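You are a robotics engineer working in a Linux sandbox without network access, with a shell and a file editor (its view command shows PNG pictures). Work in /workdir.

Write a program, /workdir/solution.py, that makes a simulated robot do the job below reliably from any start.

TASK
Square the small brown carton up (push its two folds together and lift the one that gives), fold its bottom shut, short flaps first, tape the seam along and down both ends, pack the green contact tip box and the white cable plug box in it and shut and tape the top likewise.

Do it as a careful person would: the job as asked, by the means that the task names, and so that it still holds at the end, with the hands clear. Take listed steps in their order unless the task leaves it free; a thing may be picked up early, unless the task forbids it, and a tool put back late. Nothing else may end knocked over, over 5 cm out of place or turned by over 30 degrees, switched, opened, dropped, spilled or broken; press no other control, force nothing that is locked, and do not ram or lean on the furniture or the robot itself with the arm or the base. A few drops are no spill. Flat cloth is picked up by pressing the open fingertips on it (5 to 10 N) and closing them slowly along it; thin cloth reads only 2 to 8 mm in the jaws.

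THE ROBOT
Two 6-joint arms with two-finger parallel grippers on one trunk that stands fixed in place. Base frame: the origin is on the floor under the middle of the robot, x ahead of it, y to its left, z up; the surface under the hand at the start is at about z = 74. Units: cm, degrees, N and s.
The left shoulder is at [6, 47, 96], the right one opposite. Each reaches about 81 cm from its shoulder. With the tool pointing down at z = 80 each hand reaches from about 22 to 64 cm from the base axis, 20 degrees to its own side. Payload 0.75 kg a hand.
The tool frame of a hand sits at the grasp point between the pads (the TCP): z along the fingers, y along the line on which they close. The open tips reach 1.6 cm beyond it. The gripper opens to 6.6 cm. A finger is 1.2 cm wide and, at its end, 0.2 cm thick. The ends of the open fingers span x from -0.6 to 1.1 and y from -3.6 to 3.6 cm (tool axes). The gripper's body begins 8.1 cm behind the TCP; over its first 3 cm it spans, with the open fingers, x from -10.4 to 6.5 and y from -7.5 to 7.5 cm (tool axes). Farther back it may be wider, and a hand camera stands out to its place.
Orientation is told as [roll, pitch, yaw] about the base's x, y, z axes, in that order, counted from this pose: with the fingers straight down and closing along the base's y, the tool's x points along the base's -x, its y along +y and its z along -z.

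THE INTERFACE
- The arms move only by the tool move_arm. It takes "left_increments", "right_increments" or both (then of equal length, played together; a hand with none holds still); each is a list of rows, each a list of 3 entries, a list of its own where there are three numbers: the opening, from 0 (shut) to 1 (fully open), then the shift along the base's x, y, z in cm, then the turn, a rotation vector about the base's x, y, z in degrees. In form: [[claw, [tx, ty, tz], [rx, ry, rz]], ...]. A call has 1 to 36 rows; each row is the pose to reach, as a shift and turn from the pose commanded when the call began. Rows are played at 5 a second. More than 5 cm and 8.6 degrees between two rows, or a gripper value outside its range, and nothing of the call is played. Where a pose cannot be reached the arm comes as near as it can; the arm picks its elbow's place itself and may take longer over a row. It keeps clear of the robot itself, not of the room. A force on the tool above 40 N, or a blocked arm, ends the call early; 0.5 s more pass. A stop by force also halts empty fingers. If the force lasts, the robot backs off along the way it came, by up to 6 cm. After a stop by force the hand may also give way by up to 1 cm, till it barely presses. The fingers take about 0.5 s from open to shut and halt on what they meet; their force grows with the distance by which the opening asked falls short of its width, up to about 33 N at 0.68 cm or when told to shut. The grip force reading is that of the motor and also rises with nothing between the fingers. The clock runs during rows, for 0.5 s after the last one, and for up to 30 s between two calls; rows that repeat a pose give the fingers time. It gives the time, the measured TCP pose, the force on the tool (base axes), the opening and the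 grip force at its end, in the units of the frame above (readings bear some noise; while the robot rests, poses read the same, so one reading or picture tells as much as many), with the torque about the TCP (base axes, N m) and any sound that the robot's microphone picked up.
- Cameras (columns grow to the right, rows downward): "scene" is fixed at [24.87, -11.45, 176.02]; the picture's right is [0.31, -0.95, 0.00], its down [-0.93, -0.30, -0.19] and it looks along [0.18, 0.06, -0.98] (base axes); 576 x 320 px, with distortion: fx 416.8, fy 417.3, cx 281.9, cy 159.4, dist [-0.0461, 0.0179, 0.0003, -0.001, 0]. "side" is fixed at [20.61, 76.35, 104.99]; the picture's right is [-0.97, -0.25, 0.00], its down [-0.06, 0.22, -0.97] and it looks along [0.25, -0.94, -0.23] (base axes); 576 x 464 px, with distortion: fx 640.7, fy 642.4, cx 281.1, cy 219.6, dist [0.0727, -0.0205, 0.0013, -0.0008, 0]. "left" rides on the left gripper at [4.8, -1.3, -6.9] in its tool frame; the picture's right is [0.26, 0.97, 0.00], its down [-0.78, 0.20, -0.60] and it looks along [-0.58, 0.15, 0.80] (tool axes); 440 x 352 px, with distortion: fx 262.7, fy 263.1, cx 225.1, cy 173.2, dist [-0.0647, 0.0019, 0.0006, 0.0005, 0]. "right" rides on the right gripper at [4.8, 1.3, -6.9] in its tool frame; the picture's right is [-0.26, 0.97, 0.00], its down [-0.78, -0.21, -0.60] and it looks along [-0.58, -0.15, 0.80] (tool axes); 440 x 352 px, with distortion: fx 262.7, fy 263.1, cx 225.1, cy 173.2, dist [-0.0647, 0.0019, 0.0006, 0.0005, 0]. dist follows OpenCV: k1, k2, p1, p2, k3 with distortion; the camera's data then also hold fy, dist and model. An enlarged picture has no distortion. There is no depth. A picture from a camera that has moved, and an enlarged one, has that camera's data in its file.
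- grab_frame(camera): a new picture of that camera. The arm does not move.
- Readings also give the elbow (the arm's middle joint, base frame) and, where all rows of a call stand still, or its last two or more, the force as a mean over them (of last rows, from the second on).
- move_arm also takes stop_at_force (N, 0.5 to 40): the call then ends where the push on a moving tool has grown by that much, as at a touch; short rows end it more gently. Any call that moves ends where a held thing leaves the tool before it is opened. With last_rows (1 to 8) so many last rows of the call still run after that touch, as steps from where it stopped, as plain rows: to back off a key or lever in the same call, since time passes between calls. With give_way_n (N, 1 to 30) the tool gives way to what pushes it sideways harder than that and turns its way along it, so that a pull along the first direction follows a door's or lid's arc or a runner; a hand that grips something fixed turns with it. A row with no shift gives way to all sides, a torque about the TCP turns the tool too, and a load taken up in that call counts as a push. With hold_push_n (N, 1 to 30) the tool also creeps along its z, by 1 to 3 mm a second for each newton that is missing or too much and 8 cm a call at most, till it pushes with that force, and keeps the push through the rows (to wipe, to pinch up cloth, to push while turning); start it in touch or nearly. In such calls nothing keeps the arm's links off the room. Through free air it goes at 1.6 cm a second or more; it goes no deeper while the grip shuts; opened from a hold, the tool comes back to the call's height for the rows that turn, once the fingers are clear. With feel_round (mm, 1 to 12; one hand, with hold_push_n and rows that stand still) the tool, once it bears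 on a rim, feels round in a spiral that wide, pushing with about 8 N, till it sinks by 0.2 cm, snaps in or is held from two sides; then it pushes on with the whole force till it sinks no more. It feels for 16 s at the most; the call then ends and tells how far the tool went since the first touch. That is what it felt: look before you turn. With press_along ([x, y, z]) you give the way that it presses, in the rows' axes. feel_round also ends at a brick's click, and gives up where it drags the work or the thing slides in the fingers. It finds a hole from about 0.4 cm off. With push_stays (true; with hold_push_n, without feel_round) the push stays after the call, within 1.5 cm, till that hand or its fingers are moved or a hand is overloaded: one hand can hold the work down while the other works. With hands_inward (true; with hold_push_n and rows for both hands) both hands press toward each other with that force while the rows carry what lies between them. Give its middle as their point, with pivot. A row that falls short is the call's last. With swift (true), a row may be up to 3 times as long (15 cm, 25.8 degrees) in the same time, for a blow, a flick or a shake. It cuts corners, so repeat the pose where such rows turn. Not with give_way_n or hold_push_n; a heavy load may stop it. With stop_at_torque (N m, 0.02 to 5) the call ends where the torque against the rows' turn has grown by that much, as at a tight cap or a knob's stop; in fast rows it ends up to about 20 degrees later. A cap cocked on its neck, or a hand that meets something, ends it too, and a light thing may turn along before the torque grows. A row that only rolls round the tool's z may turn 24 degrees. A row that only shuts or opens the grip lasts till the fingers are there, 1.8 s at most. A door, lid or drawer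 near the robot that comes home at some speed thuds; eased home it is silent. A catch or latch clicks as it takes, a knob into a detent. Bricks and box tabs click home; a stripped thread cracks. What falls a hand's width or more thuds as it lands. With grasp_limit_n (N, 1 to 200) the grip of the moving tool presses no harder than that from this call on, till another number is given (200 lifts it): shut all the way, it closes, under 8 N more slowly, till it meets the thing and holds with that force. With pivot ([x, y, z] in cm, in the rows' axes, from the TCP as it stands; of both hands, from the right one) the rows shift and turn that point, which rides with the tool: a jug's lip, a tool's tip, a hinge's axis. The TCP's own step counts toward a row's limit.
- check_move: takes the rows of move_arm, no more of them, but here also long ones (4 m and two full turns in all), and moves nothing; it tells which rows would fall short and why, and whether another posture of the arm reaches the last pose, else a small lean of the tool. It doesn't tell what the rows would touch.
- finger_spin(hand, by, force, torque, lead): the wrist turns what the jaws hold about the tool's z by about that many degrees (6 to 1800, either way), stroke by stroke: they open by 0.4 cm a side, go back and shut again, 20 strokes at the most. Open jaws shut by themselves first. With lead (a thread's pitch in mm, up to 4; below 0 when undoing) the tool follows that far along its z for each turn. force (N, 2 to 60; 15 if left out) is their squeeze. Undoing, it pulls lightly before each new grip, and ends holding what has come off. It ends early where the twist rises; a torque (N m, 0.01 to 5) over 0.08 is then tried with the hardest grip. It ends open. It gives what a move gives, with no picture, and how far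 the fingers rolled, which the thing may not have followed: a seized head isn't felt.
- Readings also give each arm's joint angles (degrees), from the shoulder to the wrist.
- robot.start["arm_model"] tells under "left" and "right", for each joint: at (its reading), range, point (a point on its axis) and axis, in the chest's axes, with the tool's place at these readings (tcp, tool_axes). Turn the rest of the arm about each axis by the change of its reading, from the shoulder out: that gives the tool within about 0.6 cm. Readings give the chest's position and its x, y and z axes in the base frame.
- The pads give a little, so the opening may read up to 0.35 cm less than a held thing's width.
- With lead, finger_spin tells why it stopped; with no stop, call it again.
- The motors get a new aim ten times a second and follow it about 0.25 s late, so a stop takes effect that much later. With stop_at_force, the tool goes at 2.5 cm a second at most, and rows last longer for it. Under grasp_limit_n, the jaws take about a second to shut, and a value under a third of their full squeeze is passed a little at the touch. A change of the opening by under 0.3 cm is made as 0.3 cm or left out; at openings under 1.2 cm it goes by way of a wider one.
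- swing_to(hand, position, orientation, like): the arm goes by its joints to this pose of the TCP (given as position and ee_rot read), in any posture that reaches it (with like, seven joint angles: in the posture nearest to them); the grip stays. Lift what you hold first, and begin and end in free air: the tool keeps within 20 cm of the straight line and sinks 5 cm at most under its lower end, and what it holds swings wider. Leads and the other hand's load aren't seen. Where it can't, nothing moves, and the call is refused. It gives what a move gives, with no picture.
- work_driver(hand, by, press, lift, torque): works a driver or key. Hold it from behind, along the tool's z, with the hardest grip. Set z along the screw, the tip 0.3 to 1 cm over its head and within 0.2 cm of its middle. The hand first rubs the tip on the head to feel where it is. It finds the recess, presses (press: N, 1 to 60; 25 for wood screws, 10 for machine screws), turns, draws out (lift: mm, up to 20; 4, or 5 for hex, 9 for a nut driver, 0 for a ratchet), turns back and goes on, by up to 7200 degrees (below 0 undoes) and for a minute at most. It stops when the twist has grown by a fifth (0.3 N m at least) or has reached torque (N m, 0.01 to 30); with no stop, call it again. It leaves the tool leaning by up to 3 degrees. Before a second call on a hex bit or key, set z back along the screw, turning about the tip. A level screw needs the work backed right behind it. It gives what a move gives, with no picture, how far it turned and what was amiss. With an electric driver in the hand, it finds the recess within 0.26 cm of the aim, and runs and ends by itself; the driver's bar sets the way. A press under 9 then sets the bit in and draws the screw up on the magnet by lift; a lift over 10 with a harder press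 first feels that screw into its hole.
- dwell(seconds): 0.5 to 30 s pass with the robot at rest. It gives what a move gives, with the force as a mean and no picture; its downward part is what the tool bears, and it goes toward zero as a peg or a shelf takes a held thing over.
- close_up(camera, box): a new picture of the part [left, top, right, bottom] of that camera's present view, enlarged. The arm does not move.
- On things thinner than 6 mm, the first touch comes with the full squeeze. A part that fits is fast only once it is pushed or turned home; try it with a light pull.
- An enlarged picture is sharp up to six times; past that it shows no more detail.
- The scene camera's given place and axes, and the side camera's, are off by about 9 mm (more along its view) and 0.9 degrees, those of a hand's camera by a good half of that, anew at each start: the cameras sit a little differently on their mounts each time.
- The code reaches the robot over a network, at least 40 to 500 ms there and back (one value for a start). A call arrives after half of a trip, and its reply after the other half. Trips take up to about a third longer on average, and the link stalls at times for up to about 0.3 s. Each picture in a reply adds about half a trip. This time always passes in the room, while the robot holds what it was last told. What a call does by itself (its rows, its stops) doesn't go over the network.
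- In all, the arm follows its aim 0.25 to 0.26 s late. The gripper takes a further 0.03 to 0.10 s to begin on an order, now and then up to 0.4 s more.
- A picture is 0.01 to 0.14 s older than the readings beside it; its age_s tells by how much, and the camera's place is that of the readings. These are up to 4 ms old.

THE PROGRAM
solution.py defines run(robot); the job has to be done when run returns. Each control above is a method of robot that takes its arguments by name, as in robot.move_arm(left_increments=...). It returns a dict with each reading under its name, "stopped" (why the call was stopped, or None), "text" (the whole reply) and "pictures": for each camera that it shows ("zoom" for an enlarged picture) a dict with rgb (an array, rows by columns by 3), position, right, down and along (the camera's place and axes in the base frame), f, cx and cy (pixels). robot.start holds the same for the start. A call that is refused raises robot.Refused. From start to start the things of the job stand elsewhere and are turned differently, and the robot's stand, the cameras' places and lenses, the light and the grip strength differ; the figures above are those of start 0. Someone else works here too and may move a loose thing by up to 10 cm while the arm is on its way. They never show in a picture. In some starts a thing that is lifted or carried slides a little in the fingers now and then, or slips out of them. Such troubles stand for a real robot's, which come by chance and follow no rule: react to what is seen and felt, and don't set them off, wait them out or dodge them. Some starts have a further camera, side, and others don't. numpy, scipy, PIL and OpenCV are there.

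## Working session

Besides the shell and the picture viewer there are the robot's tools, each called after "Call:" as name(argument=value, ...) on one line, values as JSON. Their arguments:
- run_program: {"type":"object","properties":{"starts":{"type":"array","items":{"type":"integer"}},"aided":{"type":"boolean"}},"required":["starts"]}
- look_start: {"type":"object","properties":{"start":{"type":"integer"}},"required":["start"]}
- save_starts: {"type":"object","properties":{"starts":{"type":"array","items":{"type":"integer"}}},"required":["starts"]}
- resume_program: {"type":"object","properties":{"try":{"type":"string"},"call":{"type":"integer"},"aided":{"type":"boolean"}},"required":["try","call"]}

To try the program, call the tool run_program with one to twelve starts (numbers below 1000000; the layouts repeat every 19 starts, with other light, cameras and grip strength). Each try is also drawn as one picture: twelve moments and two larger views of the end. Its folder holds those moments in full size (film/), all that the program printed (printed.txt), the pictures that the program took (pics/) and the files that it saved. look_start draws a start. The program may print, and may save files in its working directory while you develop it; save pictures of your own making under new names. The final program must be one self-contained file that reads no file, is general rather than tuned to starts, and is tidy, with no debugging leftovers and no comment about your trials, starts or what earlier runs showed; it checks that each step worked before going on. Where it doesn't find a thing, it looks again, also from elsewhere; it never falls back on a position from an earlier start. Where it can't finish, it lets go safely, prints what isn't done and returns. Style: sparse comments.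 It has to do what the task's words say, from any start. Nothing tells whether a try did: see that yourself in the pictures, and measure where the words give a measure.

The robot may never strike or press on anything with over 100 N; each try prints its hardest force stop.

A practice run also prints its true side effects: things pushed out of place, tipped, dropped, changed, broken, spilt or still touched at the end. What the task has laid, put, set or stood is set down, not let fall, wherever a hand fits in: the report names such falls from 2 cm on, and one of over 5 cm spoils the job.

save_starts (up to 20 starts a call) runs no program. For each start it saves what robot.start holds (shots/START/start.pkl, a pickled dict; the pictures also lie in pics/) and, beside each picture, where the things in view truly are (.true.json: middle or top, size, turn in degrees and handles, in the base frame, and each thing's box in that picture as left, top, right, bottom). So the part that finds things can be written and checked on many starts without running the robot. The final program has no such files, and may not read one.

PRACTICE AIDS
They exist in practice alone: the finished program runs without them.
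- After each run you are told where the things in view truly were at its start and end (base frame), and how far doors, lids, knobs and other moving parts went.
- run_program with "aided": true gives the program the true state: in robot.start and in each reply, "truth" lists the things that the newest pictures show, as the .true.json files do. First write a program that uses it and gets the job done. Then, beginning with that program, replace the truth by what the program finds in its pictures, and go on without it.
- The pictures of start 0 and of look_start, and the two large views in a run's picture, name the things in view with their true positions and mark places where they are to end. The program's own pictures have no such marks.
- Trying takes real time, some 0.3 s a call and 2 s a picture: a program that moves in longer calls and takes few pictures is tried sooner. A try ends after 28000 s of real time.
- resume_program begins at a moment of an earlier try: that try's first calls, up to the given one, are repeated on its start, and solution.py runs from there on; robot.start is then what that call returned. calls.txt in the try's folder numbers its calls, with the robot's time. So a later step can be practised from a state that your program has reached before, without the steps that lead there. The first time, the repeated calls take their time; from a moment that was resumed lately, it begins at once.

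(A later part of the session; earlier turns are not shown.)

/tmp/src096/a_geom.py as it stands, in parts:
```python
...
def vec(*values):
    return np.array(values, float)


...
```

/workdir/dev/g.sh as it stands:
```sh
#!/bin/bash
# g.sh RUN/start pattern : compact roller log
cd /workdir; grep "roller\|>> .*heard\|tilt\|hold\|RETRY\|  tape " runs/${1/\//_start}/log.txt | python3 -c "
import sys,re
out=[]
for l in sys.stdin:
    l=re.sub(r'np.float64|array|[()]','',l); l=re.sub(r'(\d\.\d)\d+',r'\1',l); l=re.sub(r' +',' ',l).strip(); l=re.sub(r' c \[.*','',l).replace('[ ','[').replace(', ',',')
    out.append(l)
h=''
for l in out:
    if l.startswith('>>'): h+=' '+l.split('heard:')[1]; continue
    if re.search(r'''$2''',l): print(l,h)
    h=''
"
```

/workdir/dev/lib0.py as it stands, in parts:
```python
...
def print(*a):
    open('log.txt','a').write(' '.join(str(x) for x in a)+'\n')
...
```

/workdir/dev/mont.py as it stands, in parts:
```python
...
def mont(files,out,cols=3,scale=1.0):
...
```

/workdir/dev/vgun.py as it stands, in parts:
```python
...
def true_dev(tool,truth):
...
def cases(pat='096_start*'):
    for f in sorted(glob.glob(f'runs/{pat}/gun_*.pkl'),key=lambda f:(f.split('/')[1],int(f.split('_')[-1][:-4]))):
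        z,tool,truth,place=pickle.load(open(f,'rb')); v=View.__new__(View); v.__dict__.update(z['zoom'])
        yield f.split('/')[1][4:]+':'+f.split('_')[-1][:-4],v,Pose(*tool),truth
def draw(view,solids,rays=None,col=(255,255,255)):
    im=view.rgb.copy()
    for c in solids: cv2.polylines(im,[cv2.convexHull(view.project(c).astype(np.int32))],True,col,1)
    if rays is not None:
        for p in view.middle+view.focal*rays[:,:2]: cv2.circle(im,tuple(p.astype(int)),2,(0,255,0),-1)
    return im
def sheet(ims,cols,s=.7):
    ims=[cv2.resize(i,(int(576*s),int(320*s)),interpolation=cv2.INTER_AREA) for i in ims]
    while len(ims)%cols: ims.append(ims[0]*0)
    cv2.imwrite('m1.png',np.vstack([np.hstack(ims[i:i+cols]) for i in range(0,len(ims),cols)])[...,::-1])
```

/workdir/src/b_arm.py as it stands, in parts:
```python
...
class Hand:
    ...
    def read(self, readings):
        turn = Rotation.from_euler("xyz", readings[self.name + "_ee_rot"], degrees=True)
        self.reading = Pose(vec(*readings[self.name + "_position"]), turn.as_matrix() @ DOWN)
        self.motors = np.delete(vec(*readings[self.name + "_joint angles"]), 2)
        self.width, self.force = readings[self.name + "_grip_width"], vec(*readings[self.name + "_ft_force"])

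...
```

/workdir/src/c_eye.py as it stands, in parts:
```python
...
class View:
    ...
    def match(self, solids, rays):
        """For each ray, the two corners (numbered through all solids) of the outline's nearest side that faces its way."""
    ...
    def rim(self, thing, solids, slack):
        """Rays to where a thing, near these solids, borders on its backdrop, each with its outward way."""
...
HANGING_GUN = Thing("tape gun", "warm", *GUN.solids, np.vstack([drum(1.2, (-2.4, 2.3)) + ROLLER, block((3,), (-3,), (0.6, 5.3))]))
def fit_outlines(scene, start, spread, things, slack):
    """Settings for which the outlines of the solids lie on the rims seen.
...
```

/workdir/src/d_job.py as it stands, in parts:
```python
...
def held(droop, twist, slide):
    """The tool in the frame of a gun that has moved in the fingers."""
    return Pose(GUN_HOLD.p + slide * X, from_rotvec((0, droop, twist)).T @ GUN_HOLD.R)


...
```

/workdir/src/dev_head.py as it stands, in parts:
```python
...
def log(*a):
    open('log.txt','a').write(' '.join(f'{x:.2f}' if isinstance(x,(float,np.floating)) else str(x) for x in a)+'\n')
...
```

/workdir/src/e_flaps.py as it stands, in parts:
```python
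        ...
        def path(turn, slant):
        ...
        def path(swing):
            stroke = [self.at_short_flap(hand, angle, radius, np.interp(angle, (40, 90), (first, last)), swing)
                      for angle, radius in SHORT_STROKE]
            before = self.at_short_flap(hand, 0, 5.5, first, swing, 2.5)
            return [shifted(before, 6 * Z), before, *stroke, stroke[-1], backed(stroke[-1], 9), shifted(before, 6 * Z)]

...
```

View /workdir/m1.png

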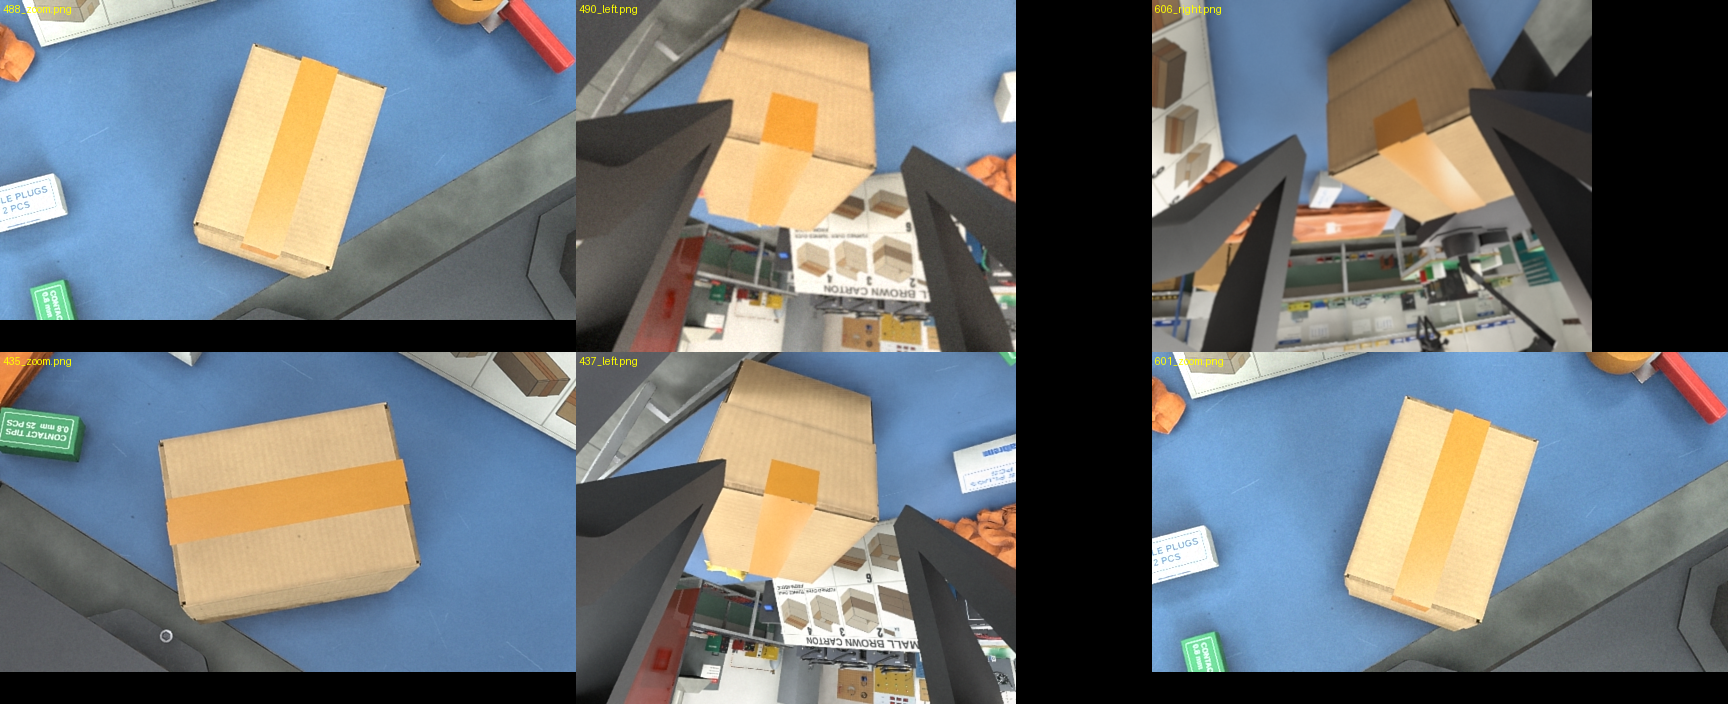

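```bash
cd /workdir && dev/g.sh 097/12 '^\d+ -1[2-4]\.|^\d+ 13.5|^\d+ 14' | cut -c1-150; echo; dev/g.sh 097/8 '^\d+ -1[2-4]\.|^\d+ 13.5|^\d+ 14|hold' | head -50 | cut -c1-150
```

```text
310 13.5,-5,0,[0.,0.,0.] roller [13.8 0.7 -5.2] dev [-1. 11. 1.] e [-0.4 0.3 0.1] w 2.1 
312 13.5,-5,0.9,[0. ,0. ,-0.1] roller [13.8 0.7 -5.2] dev [0. 11. 3.] e [-0.3 0.2 0.3] w 2.2 
314 13.5,-5,1.6,[0.1,0. ,-0.2] roller [13.8 0.7 -5.4] dev [0. 11. 5.] e [-0.3 0.1 0.3] w 2.2 
316 13.5,-5,2.0,[0.1,0.1,-0.3] roller [13.9 0.7 -5.5] dev [-0. 11. 6.] e [-0.3 0.1 0.3] w 2.3 
318 13.5,-3.1,1.4,[0.1,0.1,-0.3] roller [13.8 0.8 -3.5] dev [-0. 11. 6.] e [-0.4 0.3 0.4] w 2.3 
320 13.5,-3.1,1.6,[0.1,0.1,-0.4] roller [13.7 0.7 -3.6] dev [-0. 11. 6.] e [-0.3 0.2 0.4] w 2.3 
322 13.5,-3.1,1.8,[0. ,0. ,-0.4] roller [13.8 0.5 -3.8] dev [-0. 11. 5.] e [-0.3 0. 0.2] w 2.3 
324 13.5,-3.1,2.0,[0.1,0.1,-0.3] roller [13.9 0.7 -3.6] dev [-0. 11. 6.] e [-0.3 0.1 0.3] w 2.3   rip
326 13.5,-1.3,1.4,[0.1,0.1,-0.3] roller [14. 0.6 -1.8] dev [-0. 11. 6.] e [-0.5 0.3 0.4] w 2.3 
328 13.5,-1.3,1.6,[0.1,0.1,-0.4] roller [13.8 0.6 -2. ] dev [-0. 11. 6.] e [-0.5 0.2 0.2] w 2.3 
330 13.5,-1.3,1.8,[0.1,0.1,-0.3] roller [13.8 0.5 -2. ] dev [0. 11. 6.] e [-0.5 0.1 0.1] w 2.3   rip
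368 -14.3,-0.2 roller [-13.7 -0.8 -0.1] dev [-0. 7. -0.] e [-0.1 -0. 0.1] w 2.1 
370 -13.5,-0.3,0,[0.,0.,0.] roller [-13.9 -1.2 -2.4] dev [4. 5. -9.] e [0.4 -0.3 -0.3] w 2.4   rip
372 -13.5,-2.4,0.4,[0.1,0.1,0.2] roller [-13.9 -1.3 -4.1] dev [5. 4. -10.] e [0.3 -0.4 0.2] w 2.4 
374 -13.5,-2.4,0.9,[0.2,0.2,0.1] roller [-13.9 -1.5 -5. ] dev [7. 3. -11.] e [0.1 -0.3 -0.2] w 2.5 
376 -13.5,-2.4,1.4,[0.2,0.2,0.3] roller [-13.8 -1.5 -5. ] dev [10. 2. -12.] e [0. -0.3 -0.1] w 2.5 
378 -13.5,-2.4,2.0,[0.2,0.2,0.4] roller [-14.1 -1.5 -5.5] dev [11. 1. -15.] e [-0.2 -0.2 -0. ] w 2.6 
380 -13.5,-4.4,1.4,[0.2,0.2,0.4] roller [-14.1 -1.7 -6.7] dev [11. 0. -14.] e [0.3 -0.3 0.5] w 2.6 
382 -13.5,-4.4,1.6,[0.1,0.1,-0. ] roller [-14.1 -1.7 -7.6] dev [11. 0. -14.] e [0.2 -0.3 0.2] w 2.6 
384 -13.5,-4.4,1.8,[0.2,0.2,0.1] roller [-14. -1.8 -7.8] dev [11. 0. -14.] e [0. -0.3 -0.2] w 2.6 
386 -13.5,-4.4,2.0,[0.2,0.2,0.3] roller [-14. -1.8 -7.8] dev [11. 0. -14.] e [-0.1 -0.2 -0.4] w 2.6 

hold [9.2 -0.4 -0.9] [0.2 0.9 0.2] 0.8 
348 13.5,-5,0,[0.,0.,0.] roller [13.9 0.4 -4.9] dev [-1. 11. 3.] e [-0.3 0.5 0.1] w 2.1 
350 13.5,-5,0.7,[-0.1,-0.1,-0.1] roller [13.8 0.2 -4.9] dev [-1. 11. 4.] e [-0.2 0.3 0.2] w 2.2 
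352 13.5,-5,1.3,[-0.1,-0.1,-0.1] roller [13.8 0.2 -5.1] dev [-1. 10. 5.] e [-0.2 0.3 0.1] w 2.2 
354 13.5,-5,2.0,[-0.1,-0.1,-0.1] roller [13.7 0.2 -5.1] dev [-1. 11. 7.] e [-0.2 0.3 0.1] w 2.3 
356 13.5,-3.1,1.4,[-0. ,-0. ,-0.1] roller [13.7 0.1 -3.1] dev [-1. 10. 7.] e [-0.4 0.4 0.2] w 2.3 
358 13.5,-3.1,1.6,[-0. ,-0. ,-0.1] roller [13.8 0.2 -3.1] dev [-1. 10. 7.] e [-0.3 0.5 0.3] w 2.3 
360 13.5,-3.1,1.8,[-0.1,-0.1,-0.3] roller [13.7 0. -3.2] dev [-1. 10. 7.] e [-0.3 0.3 0.3] w 2.3 
362 13.5,-3.1,2.0,[-0.2,-0.1,-0.3] roller [13.6 0. -3.3] dev [-1. 10. 7.] e [-0.2 0.3 0.3] w 2.3   rip
364 13.5,-1.3,1.4,[-0.2,-0.1,-0.3] roller [13.7 -0.1 -1. ] dev [-1. 10. 7.] e [-0.4 0.4 0.7] w 2.3 
366 13.5,-1.3,1.6,[-0.1,-0.1,-0.5] roller [13.7 0.3 -1.4] dev [-1. 11. 7.] e [-0.3 0.4 0.6] w 2.3 
368 13.5,-1.3,1.8,[-0.2,-0.2,-0.6] roller [13.7 0. -1.7] dev [-1. 10. 7.] e [-0.2 0.4 0.3] w 2.3 
370 13.5,-1.3,2.0,[-0.2,-0.2,-0.4] roller [13.8 -0.3 -1.8] dev [-1. 11. 7.] e [-0.2 0.2 -0.1] w 2.3 
408 -14.3,-0.2 roller [-14.2 0.3 -0.4] dev [-1. 11. 0.] e [-0.4 0.2 0.3] w 2.1 
410 -13.5,-0.3,0,[0.,0.,0.] roller [-13.6 -0.2 -2. ] dev [1. 10. -5.] e [0.3 -0.1 -0.2] w 2.3 
412 -13.5,-0.3,0.5,[-0. ,-0. ,0.1] roller [-13.6 -0.3 -2.4] dev [2. 9. -7.] e [0.1 -0. -0.2] w 2.3 
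414 -13.5,-0.3,0.8,[-0. ,-0. ,0.3] roller [-13.7 -0.4 -2.5] dev [3. 9. -8.] e [-0. 0. -0.2] w 2.3   rip
416 -13.5,-2.4,0.7,[-0.1,-0. ,0.3] roller [-13.7 -0.3 -3.9] dev [4. 9. -8.] e [0.2 -0.1 0.6] w 2.3 
418 -13.5,-2.4,0.9,[-0.1,-0.1,-0.1] roller [-13.8 -0.3 -4.7] dev [4. 8. -8.] e [0.1 0. 0.2] w 2.3   rip
420 -13.5,-4.4,0.7,[-0.2,-0.2,0. ] roller [-13.8 -0.6 -6.1] dev [4. 8. -8.] e [0.1 -0. 0.6] w 2.3 
422 -13.5,-4.4,0.9,[-0.1,-0.1,-0.3] roller [-13.8 -0.4 -6.9] dev [4. 8. -9.] e [0.1 -0. 0.3] w 2.3 
424 -13.5,-4.4,1.2,[-0.1,-0.1,-0.1] roller [-13.8 -0.6 -7.2] dev [4. 8. -8.] e [-0.1 0.1 -0.1] w 2.3 
426 -13.5,-4.4,1.4,[-0.1,-0.1,0.2] roller [-13.8 -0.8 -7.1] dev [5. 7. -9.] e [-0.2 0.1 -0. ] w 2.4 
hold [11.7 -0.2 -0.6] [0.2 0.8 0.2] 0.8 
492 13.5,-5,0,[0.,0.,0.] roller [13.8 0.3 -4.8] dev [-2. 12. 2.] e [-0.3 0.4 0.1] w 2.2 
494 13.5,-5,0.7,[-0. ,-0. ,-0.1] roller [13.9 0.3 -4.8] dev [-1. 12. 4.] e [-0.3 0.2 0.2] w 2.2 
496 13.5,-5,1.3,[-0. ,-0. ,-0.2] roller [13.8 0.2 -5. ] dev [-1. 12. 5.] e [-0.3 0.2 0.2] w 2.2 
498 13.5,-5,2.0,[-0. ,-0. ,-0.2] roller [13.9 0.2 -5.1] dev [-2. 12. 7.] e [-0.2 0.1 0.3] w 2.3 
500 13.5,-3.1,1.4,[-0. ,-0. ,-0.3] roller [13.6 0.1 -3.3] dev [-1. 12. 7.] e [-0.5 0.3 0.2] w 2.3 
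502 13.5,-3.1,1.6,[0.1,0.1,-0.2] roller [13.7 0.3 -3. ] dev [-1. 12. 7.] e [-0.5 0.2 0.4] w 2.3 
504 13.5,-3.1,1.8,[0.1,0.1,-0.3] roller [13.7 0.7 -3.1] dev [-0. 12. 7.] e [-0.3 0.2 0.5] w 2.3 
506 13.5,-3.1,2.0,[0. ,0. ,-0.4] roller [13.6 0.4 -3.4] dev [-2. 12. 7.] e [-0.2 0.1 0.3] w 2.3   rip
508 13.5,-1.3,1.4,[0. ,0. ,-0.3] roller [13.8 0.5 -1.3] dev [-1. 12. 7.] e [-0.5 0.3 0.4] w 2.3 
510 13.5,-1.3,1.6,[0.1,0.1,-0.4] roller [14. 0.9 -1.2] dev [-0. 12. 7.] e [-0.4 0.3 0.6] w 2.2 
512 13.5,-1.3,1.8,[-0. ,-0. ,-0.5] roller [13.8 0.6 -1.6] dev [-1. 12. 7.] e [-0.2 0.2 0.3] w 2.2 
514 13.5,-1.3,2.0,[0. ,0. ,-0.4] roller [13.9 0.8 -1.4] dev [-0. 12. 7.] e [-0.2 0.1 0.5] w 2.2 
542 -14.3,-0.2 roller [-14.6 -0.8 0.7] dev [-1. 10. 0.] e [-0.3 -0. 1.2] w 2.1 
544 -13.5,-0.3,0,[0.,0.,0.] roller [-13.9 -0.5 -1.3] dev [-2. 11. -4.] e [0.4 -0.2 -0.2] w 2.2   rip
546 -13.5,-2.4,0.4,[0. ,0. ,0.1] roller [-13.8 -0.3 -3.7] dev [-2. 11. -5.] e [0.2 -0.2 -0.2] w 2.3   rip
548 -13.5,-4.4,0.7,[0. ,0. ,0.2] roller [-13.7 -0.3 -5.4] dev [-1. 11. -6.] e [0.1 -0.2 0.2] w 2.3 
550 -13.5,-4.4,1.0,[0.,0.,0.] roller [-13.8 -0.3 -5.9] dev [0. 11. -6.] e [0. -0.1 -0. ] w 2.3 
552 -13.5,-4.4,1.3,[0. ,0. ,0.2] roller [-13.8 -0.2 -6. ] dev [1. 10. -7.] e [-0.1 0.1 0.1] w 2.3 
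554 -13.5,-4.4,1.6,[-0. ,-0. ,0.2] roller [-13.8 -0.5 -6.2] dev [4. 9. -8.] e [-0.2 -0. 0.2] w 2.4 
hold [9.2 -0.2 -0.5] [0.2 0.9 0.2] 0.8 
605 13.5,-5,0,[0.,0.,0.] roller [13.8 0.5 -4.7] dev [-1. 10. 2.] e [-0.3 0.4 0.2] w 2.2 
607 13.5,-5,0.7,[-0. ,-0. ,-0.1] roller [13.9 0.5 -4.9] dev [-1. 10. 4.] e [-0.2 0.3 0.3] w 2.2 
609 13.5,-5,1.4,[-0. ,-0. ,-0.2] roller [13.9 0.5 -5. ] dev [-1. 10. 6.] e [-0.2 0.3 0.3] w 2.2 
611 13.5,-5,2.0,[-0. ,-0. ,-0.3] roller [13.9 0.5 -5.2] dev [-1. 11. 7.] e [-0.1 0.2 0.2] w 2.3 
613 13.5,-3.1,1.4,[-0. ,-0. ,-0.2] roller [13.8 0.5 -3.3] dev [-0. 11. 7.] e [-0.3 0.4 0.1] w 2.3 
615 13.5,-3.1,1.6,[0. ,0. ,-0.2] roller [13.8 0.6 -3.1] dev [-1. 11. 7.] e [-0.3 0.4 0.3] w 2.3 
```

```bash
cd /workdir && for s in 1 5 9 10 14 17; do echo == $s;  dev/g.sh 097/$s '^\d+ -13\.5|^\d+ 13.5|hold' | sed 's/roller//; s/,0,\[0.,0.,0.\]//; s/ e \[[^]]*\]//; s/,\[[^]]*\]//' | cut -c1-80 | paste - - | column -t -s$'\t'; done
```

```text
== 1
== 5
== 9
== 10
== 14
== 17bash: column: command not found
bash: column: command not found
bash: column: command not found
bash: column: command not found
bash: column: command not found
bash: column: command not found
```

```bash
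cd /workdir && cat > dev/w.py <<'E'
#!/usr/bin/env python3
"""w.py RUN starts... : wall presses, compact: up_goal/depth -> true (along,across,up) twist width rip"""
import sys,re,glob
for s in sys.argv[2:] or sorted(int(d.split('start')[1]) for d in glob.glob(f'/workdir/runs/{sys.argv[1]}_*')):
    print('==',s); rip=''; out=''
    for l in open(f'/workdir/runs/{sys.argv[1]}_start{s}/log.txt'):
        l=re.sub(r'np.float64|array|[()]','',l)
        if '>>' in l and 'heard' in l: rip+='R'*l.count('rip')+'S'*l.count('snap'); continue
        if 'hold' in l: out+='\n'+l.split(']')[0].strip()+']'
        m=re.match(r'\s*(\d+) (-?13\.5), (-?[\d.]+), (-?[\d.]+),.*roller \[(.*?)\] dev \[(.*?)\].* w ([\d.]+)',l)
        if m:
            r=[float(x) for x in m[5].split()]; d=[float(x) for x in m[6].split()]
            if m[2]!=globals().get('last'): out+='\n  '+m[2]+':'
            last=m[2]; out+=f' {m[3]}/{float(m[4]):.1f}>{r[2]:.1f},{r[1]:.1f},t{d[2]:.0f}{rip}'
        if 'roller' in l: rip=''
    print(out.strip()); last=None
E
chmod +x dev/w.py; dev/w.py 097 1 5 9 10 14 15 17 18
```

```text
== 1
hold [11.26 -0.45 -0.09]
  13.5: -5/0.0>-4.7,0.4,t2 -5/0.5>-4.7,0.3,t2 -5/0.8>-4.7,0.4,t4 -5/1.4>-4.8,0.3,t5 -3.1/1.2>-3.1,0.2,t5R -1.3/1.4>-0.8,0.2,t6R
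  -13.5: -0.3/0.0>-1.1,-0.6,t-5R -2.4/0.4>-3.3,-0.2,t-6R -4.4/0.6>-5.3,-0.3,t-6R
hold [11.53 -1.9  -0.07]
  13.5: -5/0.0>-5.2,0.4,t2 -5/1.1>-5.1,0.3,t4R -3.1/1.4>-3.3,0.1,t5RS -1.3/1.4>-1.3,0.3,t5R
  -13.5: -0.3/0.0>-2.2,-0.7,t-7R -2.4/0.2>-3.3,-0.6,t-7 -2.4/0.5>-3.5,-0.6,t-6R -4.4/0.3>-4.8,-0.5,t-6 -4.4/0.5>-6.3,-1.0,t-7RS
== 5
hold [3.39 0.33 0.37]
hold [ 4.76  0.43 -0.11]
hold [ 4.3   1.33 -0.15]
  13.5: -5/0.0>-4.2,0.4,t3R -3.1/0.0>-2.4,0.4,t3R -1.3/0.4>-0.6,0.5,t4R
  -13.5: -0.3/0.0>-0.7,0.2,t-1R -2.4/0.4>-2.6,0.1,t-1R -4.4/0.6>-4.3,0.3,t-1R
hold [ 7.71 -1.16  0.48]
  13.5: -5/0.0>-5.5,0.4,t1 -5/0.6>-5.5,0.6,t2 -5/1.2>-5.5,0.6,t3R -3.1/1.0>-3.7,0.7,t3RS -1.3/1.2>-1.9,0.8,t4R
  -13.5: -0.3/0.0>-2.0,-0.0,t-6R -2.4/-0.1>-3.1,0.2,t-5 -2.4/0.1>-3.6,0.3,t-5R -4.4/0.0>-5.4,0.3,t-6RS
== 9
hold [ 6.19 -0.38 -0.63]
  13.5: -5/0.0>-4.2,0.3,t2R -3.1/-0.0>-2.5,0.3,t2R -1.3/0.1>-0.8,0.3,t3R
  -13.5: -0.3/0.0>-0.3,-0.2,t0 -0.3/0.7>-0.4,-0.3,t-1R -2.4/0.8>-2.4,-0.4,t-2R -4.4/0.9>-4.6,-0.4,t-2R
hold [10.27 -1.14 -0.23]
  13.5: -5/0.0>-4.8,0.4,t2 -5/0.5>-4.8,0.4,t3R -3.1/0.6>-2.8,0.5,t3RS -1.3/0.7>-1.1,0.5,t3R
  -13.5: -0.3/0.0>-0.8,-0.3,t-1R -2.4/0.1>-2.0,-0.0,t-1R -4.4/0.1>-4.3,-0.1,t-1R
== 10
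hold [ 6.64 -0.46 -0.49]
  13.5: -5/0.0>-4.7,0.0,t1R -3.1/0.0>-2.6,0.0,t2R -1.3/0.1>-0.8,0.1,t2R
  -13.5: -0.3/0.0>-0.8,-0.6,t-1R -2.4/0.2>-2.1,-0.3,t-1R -4.4/0.3>-4.5,-0.2,t-1R
hold [ 9.25 -0.81 -0.56]
  13.5: -5/0.0>-4.6,0.1,t2R -3.1/0.2>-2.7,0.1,t2RS -1.3/0.4>-0.9,0.3,t2R
  -13.5: -0.3/0.0>-0.8,-0.4,t-1R -2.4/0.3>-2.1,-0.1,t-1R -4.4/0.3>-4.5,-0.2,t-2R
== 14
hold [14.81 -0.28 -0.34]
  13.5: -5/0.0>-4.4,-1.1,t2R -3.1/0.1>-2.4,-1.1,t3R -1.3/0.2>-0.7,-1.1,t3R
hold [10.77 -0.81 -0.42] -5/0.0>-4.2,0.8,t1 -5/0.5>-4.4,0.6,t2R -3.1/0.4>-2.6,0.3,t2R -1.3/0.5>-1.0,0.6,t3R
  -13.5: -0.3/0.0>-1.3,-0.3,t-3R -2.4/0.1>-2.6,-0.4,t-3R -4.4/0.1>-4.5,-0.5,t-3R
hold [ 8.69 -1.32 -0.21]
  13.5: -5/0.0>-4.7,0.2,t1 -5/0.5>-4.7,0.3,t2R -3.1/0.4>-2.8,0.4,t2RS -1.3/0.5>-1.1,0.5,t3R
  -13.5: -0.3/0.0>-0.7,0.1,t-2R -2.4/-0.0>-1.9,0.1,t-2R -4.4/0.0>-4.5,0.1,t-2R
== 15
hold [ 5.92 -2.49 -0.32]
  13.5: -5/0.0>-5.0,0.6,t1 -5/0.7>-5.0,0.5,t1 -5/1.2>-5.1,0.5,t3 -5/1.8>-5.1,0.4,t4 -3.1/1.4>-3.4,0.5,t4R -1.3/1.4>-1.5,0.6,t4R
  -13.5: -0.3/0.0>-0.5,-0.7,t-3R -2.4/-0.0>-1.9,-0.6,t-2R -4.4/-0.0>-4.1,-0.6,t-3R
== 17
hold [12.42 -0.66 -0.58]
  13.5: -5/0.0>-4.7,0.2,t2 -5/0.5>-4.8,0.2,t3 -5/1.0>-5.1,0.1,t4 -5/1.4>-5.1,0.1,t5 -3.1/1.1>-2.9,0.5,t5R -1.3/1.2>-1.5,0.3,t5R
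  -13.5: -0.3/0.0>-1.2,-1.1,t-3R -2.4/0.2>-2.9,-0.6,t-3R -4.4/0.4>-5.2,-0.7,t-3R
hold [ 7.05 -0.16 -0.65]
  13.5: -5/0.0>-4.5,0.1,t2R -3.1/0.2>-2.4,0.4,t3R -1.3/0.6>-0.7,0.5,t3R
  -13.5: -0.3/0.0>-1.5,-0.9,t-4 -0.3/1.4>-2.0,-0.9,t-6R -2.4/1.4>-3.8,-0.7,t-6R -4.4/1.4>-5.3,-0.7,t-6 -4.4/1.6>-5.4,-0.7,t-6 -4.4/1.8>-6.0,-0.8,t-6 -4.4/2.0>-6.1,-0.8,t-6
hold [14.2  -1.64 -0.82]
  13.5: -5/0.0>-5.7,0.5,t2 -5/0.8>-5.6,0.3,t2R -3.1/1.0>-3.7,0.4,t4RS -1.3/1.3>-1.9,0.3,t5R
  -13.5: -0.3/0.0>-2.2,-0.6,t-3R -2.4/-0.1>-2.9,-0.0,t-4 -2.4/0.1>-4.3,-0.4,t-5R -4.4/0.2>-5.7,-0.2,t-5RS
== 18
hold [11.23 -0.3  -0.22]
  13.5: -5/0.0>-4.7,0.4,t2 -5/0.3>-4.7,0.3,t2 -5/0.7>-4.8,0.4,t3 -5/1.3>-4.9,0.4,t5 -3.1/1.3>-3.0,-0.0,t6R -1.3/1.4>-1.2,0.2,t6R
  -13.5: -0.3/0.0>-1.2,-0.1,t-2R -2.4/0.2>-2.3,0.0,t-2R -4.4/0.3>-4.7,0.0,t-3R
```

```bash
cd /workdir && python3 - <<'E'
import sys,glob,os
sys.path.insert(0,'dev'); from mont import mont
from PIL import Image
fs=[]
for s in (9,10,14,17):
    d=f'runs/097_start{s}/pics/'
    p=sorted(glob.glob(d+'*.png'),key=lambda f:int(os.path.basename(f).split('_')[0]))
    for cam in ('left','right'):
        f=[x for x in p if x.endswith(cam+'.png')][-1]
        im=Image.open(f).crop((110,40,330,220)).resize((440,360),Image.LANCZOS); g=f'/tmp/{s}{cam}.png'; im.save(g); fs.append(g)
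mont(fs,'m1.png',4,1)
E
```

```text
(no output)
```

View /workdir/m1.png

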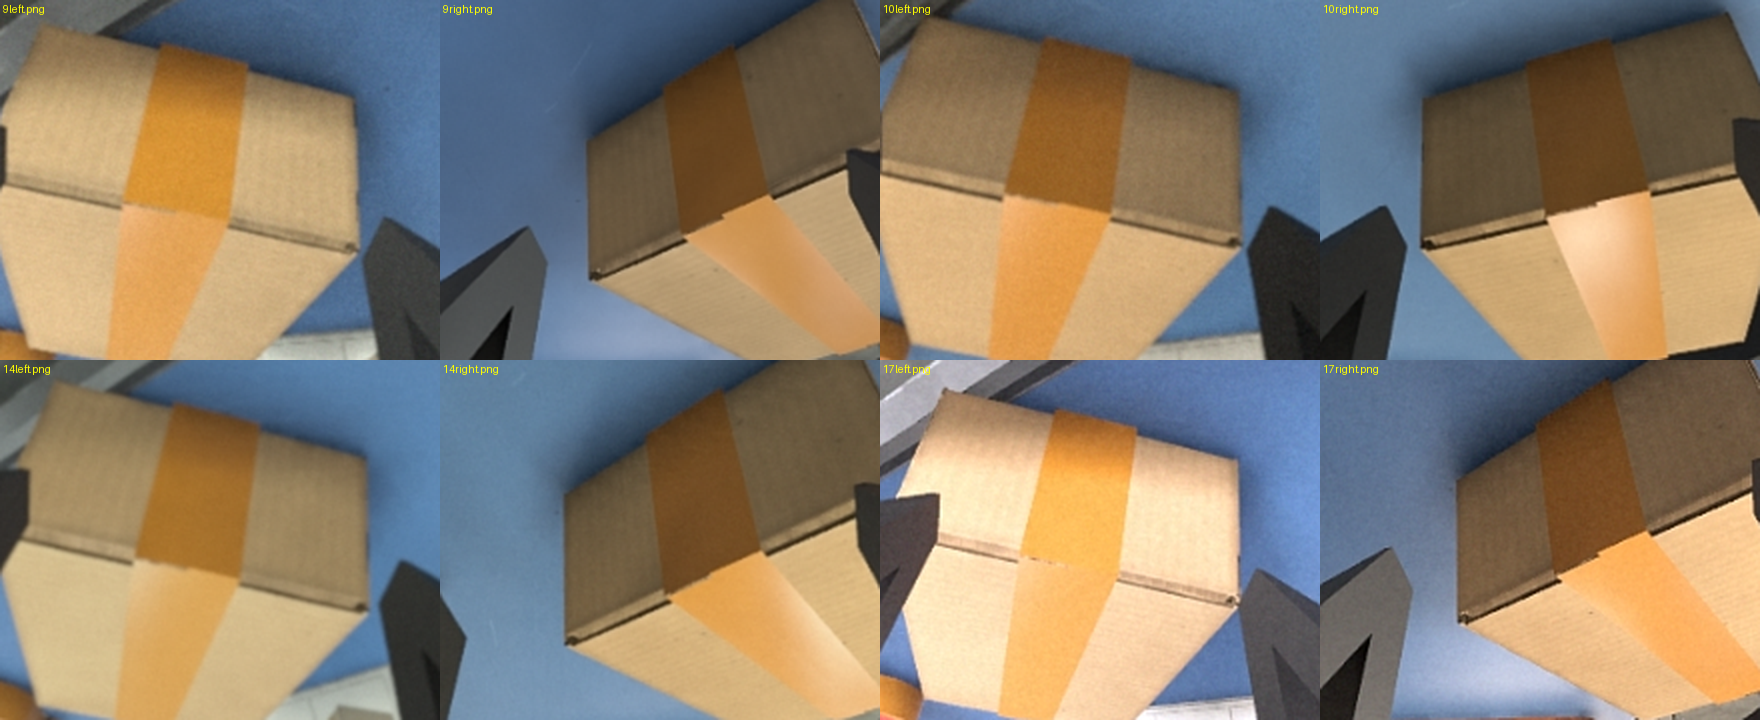

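```bash
cd /workdir && python3 - <<'E'
import re,glob,numpy as np
for f in sorted(glob.glob('runs/097_*/log.txt')):
    D=[]
    for l in open(f):
        l=re.sub(r'np.float64|array|[()]','',l)
        m=re.match(r'\s*(\d+) (-?[\d.]+), (-?[\d.]+).*roller \[(.*?)\] dev \[(.*?)\].* w ([\d.]+)',l)
        if m: D.append((float(m[2]),float(m[5].split()[2]),float(m[6])))
    if not D: continue
    D=np.array(D); print(f[9:-8],' '.join(f"{t:.0f}:{D[D[:,1]==t,2].mean():.2f}" for t in sorted(set(D[:,1]))))
E
dev/g.sh 097/14 '.' | sed -n 1,22p | cut -c1-120
```

```text
start1 -7:2.35 -6:2.32 -5:2.27 0:2.20 1:2.20 2:2.20 4:2.22 5:2.27 6:2.29
start10 -2:2.20 -1:2.20 -0:2.17 1:2.18 2:2.20
start12 -15:2.67 -14:2.67 -12:2.57 -11:2.50 -10:2.42 -9:2.41 -6:2.30 -1:2.18 0:2.18 1:2.18 3:2.22 5:2.29 6:2.31
start14 -3:2.21 -2:2.19 0:2.18 1:2.17 2:2.18 3:2.19
start15 -3:2.21 -2:2.21 0:2.18 1:2.18 3:2.21 4:2.24
start17 -6:2.30 -5:2.27 -4:2.24 -3:2.23 -1:2.17 0:2.17 1:2.18 2:2.19 3:2.20 4:2.22 5:2.25
start18 -3:2.23 -2:2.23 -1:2.20 0:2.20 1:2.20 2:2.20 3:2.23 5:2.27 6:2.30
start5 -6:2.29 -5:2.29 -2:2.21 -1:2.21 0:2.19 1:2.19 2:2.19 3:2.21 4:2.23
start8 -11:2.51 -10:2.49 -9:2.45 -8:2.40 -7:2.36 -6:2.33 -5:2.31 -4:2.28 -3:2.25 -2:2.23 -1:2.17 0:2.19 1:2.19 2:2.20 3:2.21 4:2.22 5:2.25 6:2.30 7:2.32 8:2.34
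start9 -2:2.22 -1:2.19 0:2.19 1:2.19 2:2.19 3:2.19
tilt [0. 65.] 20.6 
hold [14.8 -0.2 -0.3] [0.5 0.9 0.2] 0.5 
tilt [4. 65.] 10.2 
361 15.5,-5 roller [15.3 -1.2 -4.5] dev [-1. 12. 0.] e [-0. -0.1 0.1] w 2.1 
363 13.5,-5,0,[0.,0.,0.] roller [13.7 -1.1 -4.4] dev [-1. 12. 2.] e [-0.2 0. 0.2] w 2.1   rip
365 13.5,-3.1,0.1,[0.1,0.1,-0.1] roller [13.9 -1.1 -2.4] dev [-1. 12. 3.] e [-0.2 0.1 0.6] w 2.2   rip
367 13.5,-1.3,0.2,[0.1,0.1,-0.4] roller [13.8 -1.1 -0.7] dev [-1. 12. 3.] e [-0.2 0.1 0.6] w 2.2   rip
369 11.2,2.5 roller [11.3 -1.1 2.4] dev [-1. 12. 0.] e [0. -0.2 -0. ] w 2.1 
371 11,1.5,0,[0.,0.,0.] roller [10.8 -1.2 1.8] dev [-1. 13. 0.] e [-0.2 -0.2 0.3] w 2.1 
373 11,1.5,-0.1,[0.1,0.1,0. ] roller [10.8 -1.3 1.8] dev [-1. 11. 0.] e [-0. 0. 0.2] w 2.1 
375 11,1.5,0.1,[0.1,0.1,0. ] roller [10.6 -1.3 1.8] dev [-1. 11. 0.] e [-0. 0.1 0.4] w 2.1 
377 11,1.5,0.3,[0. ,-0.1,0. ] roller [10.4 -1.2 1.8] dev [-0. 11. -0.] e [-0.1 0.1 0.6] w 2.1 
379 9,1.5,-0.3,[0.1,-0.3,0. ] roller [8.8 -1.8 1.8] dev [-1. 11. 0.] e [-0.3 0. 0. ] w 2.1 
381 9,1.5,-0.1,[0.3,-0.1,0. ] roller [8.7 -1.8 1.9] dev [-1. 9. 0.] e [-0. 0.2 0.1] w 2.1 
383 9,1.5,0.2,[0.1,-0.2,0. ] roller [8.5 -1.9 1.8] dev [-0. 9. -0.] e [-0.3 0.1 0.5] w 2.1 
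385 9,1.5,0.3,[0.2,-0.3,0. ] roller [8.5 -2. 1.8] dev [-0. 9. 0.] e [-0.4 0.3 0.6] w 2.1 
387 7,1.5,-0.3,[0.2,-0.4,0. ] roller [6.9 -2.5 1.8] dev [-1. 9. -0.] e [-0.3 -0.1 0. ] w 2.1 
389 7,1.5,-0.1,[0.3,-0.1,0. ] roller [6.8 -2.5 1.9] dev [-1. 7. -0.] e [-0. 0.1 0.1] w 2.1 
391 7,1.5,0.2,[0.2,-0.1,0. ] roller [6.6 -2.7 1.9] dev [-1. 7. 0.] e [-0.3 0.1 0.3] w 2.1 
393 7,1.5,0.4,[0.2,-0.2,0. ] roller [6.6 -2.7 1.9] dev [-1. 7. -0.] e [-0.3 0.2 0.6] w 2.1 
395 5,1.5,-0.2,[0.2,-0.3,0. ] roller [4.6 -3.2 1.9] dev [-0. 7. -0.] e [-0.3 0. -0. ] w 2.1 
397 5,1.5,0.0,[0.5,-0.1,0. ] roller [4.6 -3.1 1.9] dev [-0. 4. -0.] e [0. 0.3 -0. ] w 2.1 
```

```bash
cd /workdir && python3 - <<'E'
import re,glob,numpy as np
for f in sorted(glob.glob('runs/097_*/log.txt')):
    h=None; out=[]
    for l in open(f):
        l=re.sub(r'np.float64|array|[()]','',l)
        if l.startswith('  hold'):
            h=re.sub(r' +',' ',l.strip()[5:])
        m=re.match(r'\s*(\d+) (-?[\d.]+), (-?[\d.]+).*roller \[(.*?)\] dev \[(.*?)\].* w ([\d.]+)',l)
        if m:
            r=[float(x) for x in m[4].split()]; d=m[5].split()
            if m[2]=='15.5': out.append(f'\n{f[14:-8]:>3} {m[1]} {h}: {r[0]-15.5:+.1f} {r[1]:+.1f} {r[2]+5:+.1f} d{d[1]} |')
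            elif m[2] in('11.2','7','1','-5','-11','-14.3') and (m[2]!=last): out.append(f' {r[1]:+.1f}/{d[1][:-1]}')
            last=m[2]
    print(''.join(out),end='')
E
cat dev/vgun.py | head -40
```

```text
  1 409 [11.26 -0.45 -0.09] [0.31 0.94 0.19] 0.70: +0.3 +0.2 +0.1 d13. | +0.3/13 -0.4/11 -0.6/10 -0.7/10 -0.8/10 -0.6/10
  1 718 [11.53 -1.9 -0.07] [0.2 0.41 0.06] 0.80: +0.2 +0.3 -0.5 d12. | +0.4/12 -0.4/11 -0.7/10 -0.3/10 -0.8/10 -0.5/10
 10 340 [ 6.64 -0.46 -0.49] [0.22 0.95 0.22] 0.91: +0.2 +0.0 +0.2 d7. | +0.3/7 -0.1/7 -0.1/6 -0.0/6 -0.1/7 -0.3/7
 10 641 [ 9.25 -0.81 -0.56] [0.19 0.9 0.23] 0.79: +0.1 +0.1 +0.3 d9. | +0.2/10 -0.2/9 -0.1/9 -0.0/9 -0.4/9 -0.4/9
 12 308 [ 8.03 -1.52 0.1 ] [0.17 0.29 0.07] 0.60: +0.7 +0.3 -0.4 d11. | +0.6/11 -0.1/8 -1.4/7 -0.7/7 -0.8/7 -0.8/7
 14 361 [14.81 -0.28 -0.34] [0.51 0.92 0.24] 0.57: -0.2 -1.2 +0.5 d12. | -1.1/12 -2.5/9
 14 427 [10.77 -0.81 -0.42] [0.48 0.92 0.24] 0.57: +0.6 +0.9 +0.8 d12. | +0.8/13 +0.3/11 -0.2/10 -0.3/10 -0.3/10 -0.0/11
 14 723 [ 8.69 -1.32 -0.21] [0.23 0.36 0.07] 0.57: +0.2 +0.2 +0.2 d8. | +0.6/9 +0.0/8 -0.1/8 +0.2/8 -0.1/8 +0.1/8
 15 404 [ 5.92 -2.49 -0.32] [0.19 0.47 0.06] 0.59: +0.8 +0.9 -0.1 d9. | +1.0/10 -0.2/7 -0.4/6 -0.2/6 -0.3/6 -0.4/7
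 17 352 [12.42 -0.66 -0.58] [0.24 0.9 0.34] 0.94: +0.0 +0.1 +0.2 d13. | +0.2/13 -0.0/12 -0.9/12 -0.4/12 -0.7/12 -0.7/13
 17 454 [ 7.05 -0.16 -0.65] [0.23 0.98 0.38] 0.58: -0.3 -0.1 +0.4 d5. | +0.3/6 -0.2/5 -0.2/5 -0.4/3 -0.9/2 -0.8/6
 17 770 [14.2 -1.64 -0.82] [0.22 0.28 0.06] 0.65: +0.0 +0.2 -0.8 d14. | +0.6/14 -0.3/13 -0.8/13 -0.4/13 -0.7/12 -0.6/14
 18 318 [11.23 -0.3 -0.22] [0.3 0.9 0.19] 0.74: +0.3 +0.2 +0.2 d12. | -0.0/12 -0.1/11 -0.1/11 -0.1/10 -0.5/10 -0.3/11
  5 363 [ 4.3 1.33 -0.15] [0.16 0.24 0.06] 0.57: -0.3 +0.3 +0.8 d5. | +1.4/8 +0.3/5 +0.3/3 -0.3/3 -0.0/4 -0.0/3
  5 692 [ 7.71 -1.16 0.48] [0.18 0.37 0.16] 0.59: +0.7 +0.4 -0.6 d8. | +0.7/9 -0.3/7 -0.5/7 +0.0/7 -0.1/6 -0.1/7
  8 346 [ 9.27 -0.47 -0.98] [0.22 0.96 0.28] 0.88: +0.4 +0.4 -0.1 d11. | +0.3/11 -0.4/9 -0.7/9 -0.4/9 -0.6/8 +0.3/11
  8 490 [11.77 -0.23 -0.64] [0.23 0.86 0.24] 0.81: +0.3 +0.1 +0.0 d12. | +0.5/12 -0.1/10 -0.9/10 -0.6/9 -0.9/9 -0.8/10
  8 603 [ 9.22 -0.24 -0.58] [0.22 0.96 0.27] 0.81: +0.3 +0.2 +0.0 d11. | +1.0/11 +0.2/8 -0.3/8 -0.9/6 -0.8/6 -1.0/7
  8 725 [14.86 0.97 -0.98] [0.25 0.9 0.27] 0.68: -0.2 +0.1 +0.3 d14. | +1.2/14 +0.5/12 +0.6/12 +0.5/12 +0.6/13 -0.7/14
  8 830 [10.04 -0.38 -0.19] [0.25 0.97 0.26] 0.89: +0.3 +0.4 +0.2 d11. | +0.2/11 -0.6/8 -0.7/8 -0.9/8 -0.9/7 -1.0/9
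  8 946 [ 8.72 -0.18 -0.39] [0.24 0.99 0.28] 0.95: +0.1 +0.6 +0.1 d11. | +0.9/10 -0.6/6 -0.6/6 -0.7/4 -0.8/4 -1.1/6
  8 1075 [15.64 0.09 -0.38] [0.3 0.92 0.27] 0.70: +0.1 -0.1 +0.0 d14. | +0.3/15 +0.5/14 +0.5/13 +0.6/13 +0.5/13 -0.4/14
  8 1185 [10.4 -1.27 -0.1 ] [0.23 0.3 0.06] 0.79: +0.5 -0.2 -0.4 d11. | -0.3/11 -0.8/8 -0.6/0 -0.6/1 -0.6/0 -0.8/2
  9 306 [ 6.19 -0.38 -0.63] [0.4 0.88 0.25] 0.78: -0.1 +0.0 +0.7 d7. | +0.4/7 +0.2/7 +0.1/6 +0.2/7 -0.1/6 -0.2/6
  9 597 [10.27 -1.14 -0.23] [0.26 0.34 0.08] 0.76: +0.1 +0.2 +0.2 d11. | +0.8/13 -0.2/10 +0.1/10 +0.2/10 +0.1/10 -0.0/10import sys,pickle,glob,os
os.chdir('/workdir')
exec(''.join(open(f).read() for f in sorted(glob.glob('src/[a-z]_*.py'))+['src/dev_head.py']))
def log(*a): print(*a)
def true_dev(tool,truth):
    g=things(truth).get('red tape gun')
    if not g or 'centre' not in g: return None
    C=vec(*g['centre']); H=vec(*g['handles'][0]); G=tool.R@GUN_HOLD.R.T; d=vec(9.35,1.65,0.1)
    def f(x):
        M=Rotation.from_rotvec(x).as_matrix()@G; e=[*((M@d-(C-H))/0.06),(np.degrees(np.arccos(M[2,2]))-g['tilt'])/0.4,*(G.T@x/vec(.02,.2,.2))]
        e.append(np.hypot(M[0,0],M[1,0])*wrap(bearing(M[:,0])-g['yaw'])/0.4); return e
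    x=least_squares(f,np.zeros(3)).x; M=Rotation.from_rotvec(x).as_matrix()@G
    return G.T@np.degrees(x), H+M@vec(23.15,-3.3,0)
def cases(pat='096_start*'):
    for f in sorted(glob.glob(f'runs/{pat}/gun_*.pkl'),key=lambda f:(f.split('/')[1],int(f.split('_')[-1][:-4]))):
        z,tool,truth,place=pickle.load(open(f,'rb')); v=View.__new__(View); v.__dict__.update(z['zoom'])
        yield f.split('/')[1][4:]+':'+f.split('_')[-1][:-4],v,Pose(*tool),truth
def draw(view,solids,rays=None,col=(255,255,255)):
    im=view.rgb.copy()
    for c in solids: cv2.polylines(im,[cv2.convexHull(view.project(c).astype(np.int32))],True,col,1)
    if rays is not None:
        for p in view.middle+view.focal*rays[:,:2]: cv2.circle(im,tuple(p.astype(int)),2,(0,255,0),-1)
    return im
def sheet(ims,cols,s=.7):
    ims=[cv2.resize(i,(int(576*s),int(320*s)),interpolation=cv2.INTER_AREA) for i in ims]
    while len(ims)%cols: ims.append(ims[0]*0)
    cv2.imwrite('m1.png',np.vstack([np.hstack(ims[i:i+cols]) for i in range(0,len(ims),cols)])[...,::-1])
```

```bash
cd /workdir && cat > /tmp/vg.py <<'E'
exec(open('/workdir/dev/vgun.py').read())
ims=[]
for name,v,tool,truth in cases('097_start1[245]'):
    def gun(x): return [tool.p + (c - held(*x).p) @ held(*x).R @ tool.R.T for c in HANGING_GUN.solids]
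    x,u,f=fit_outlines(lambda x:([v],[gun(x)]),vec(9,0,0),vec(6,1,2),[HANGING_GUN],3)
    t=true_dev(tool,truth); print(name,x,u,round(f,2),t and t[0])
    im=draw(v,gun(x),v.rim(HANGING_GUN,gun(x),1.5)); cv2.putText(im,name,(5,20),0,.6,(0,255,255),2); ims.append(im)
sheet(ims[:12],3,.9)
E
python3 /tmp/vg.py
```

```text
start12:304 [ 8.03 -1.52  0.1 ] [0.17 0.29 0.07] 0.6 [-0.21 10.99 -0.14]
start12:430 [ 4.31 -0.73 -4.72] [0.16 0.23 0.07] 0.76 [-2.13 10.53  0.09]
start12:432 [ 4.   -0.62 -4.48] [0.16 0.2  0.1 ] 0.61 [-1.1  10.42 -0.13]
start12:434 [ 4.17 -0.07 -4.14] [0.22 0.93 0.16] 0.48 [-2.5  10.31  0.38]
start12:436 [ 2.56 -1.42 -1.66] [0.8  0.61 0.97] 0.67 [-1.97 10.2   0.15]
start14:357 [14.81 -0.28 -0.34] [0.51 0.92 0.24] 0.57 [-0.24 12.29  0.8 ]
start14:422 [10.77 -0.81 -0.42] [0.48 0.92 0.24] 0.57 [-0.58 12.12  1.08]
start14:719 [ 8.69 -1.32 -0.21] [0.23 0.36 0.07] 0.57 [-0.62  7.41  0.94]
start15:400 [ 5.92 -2.49 -0.32] [0.19 0.47 0.06] 0.59 [-0.19  8.37  0.09]
```

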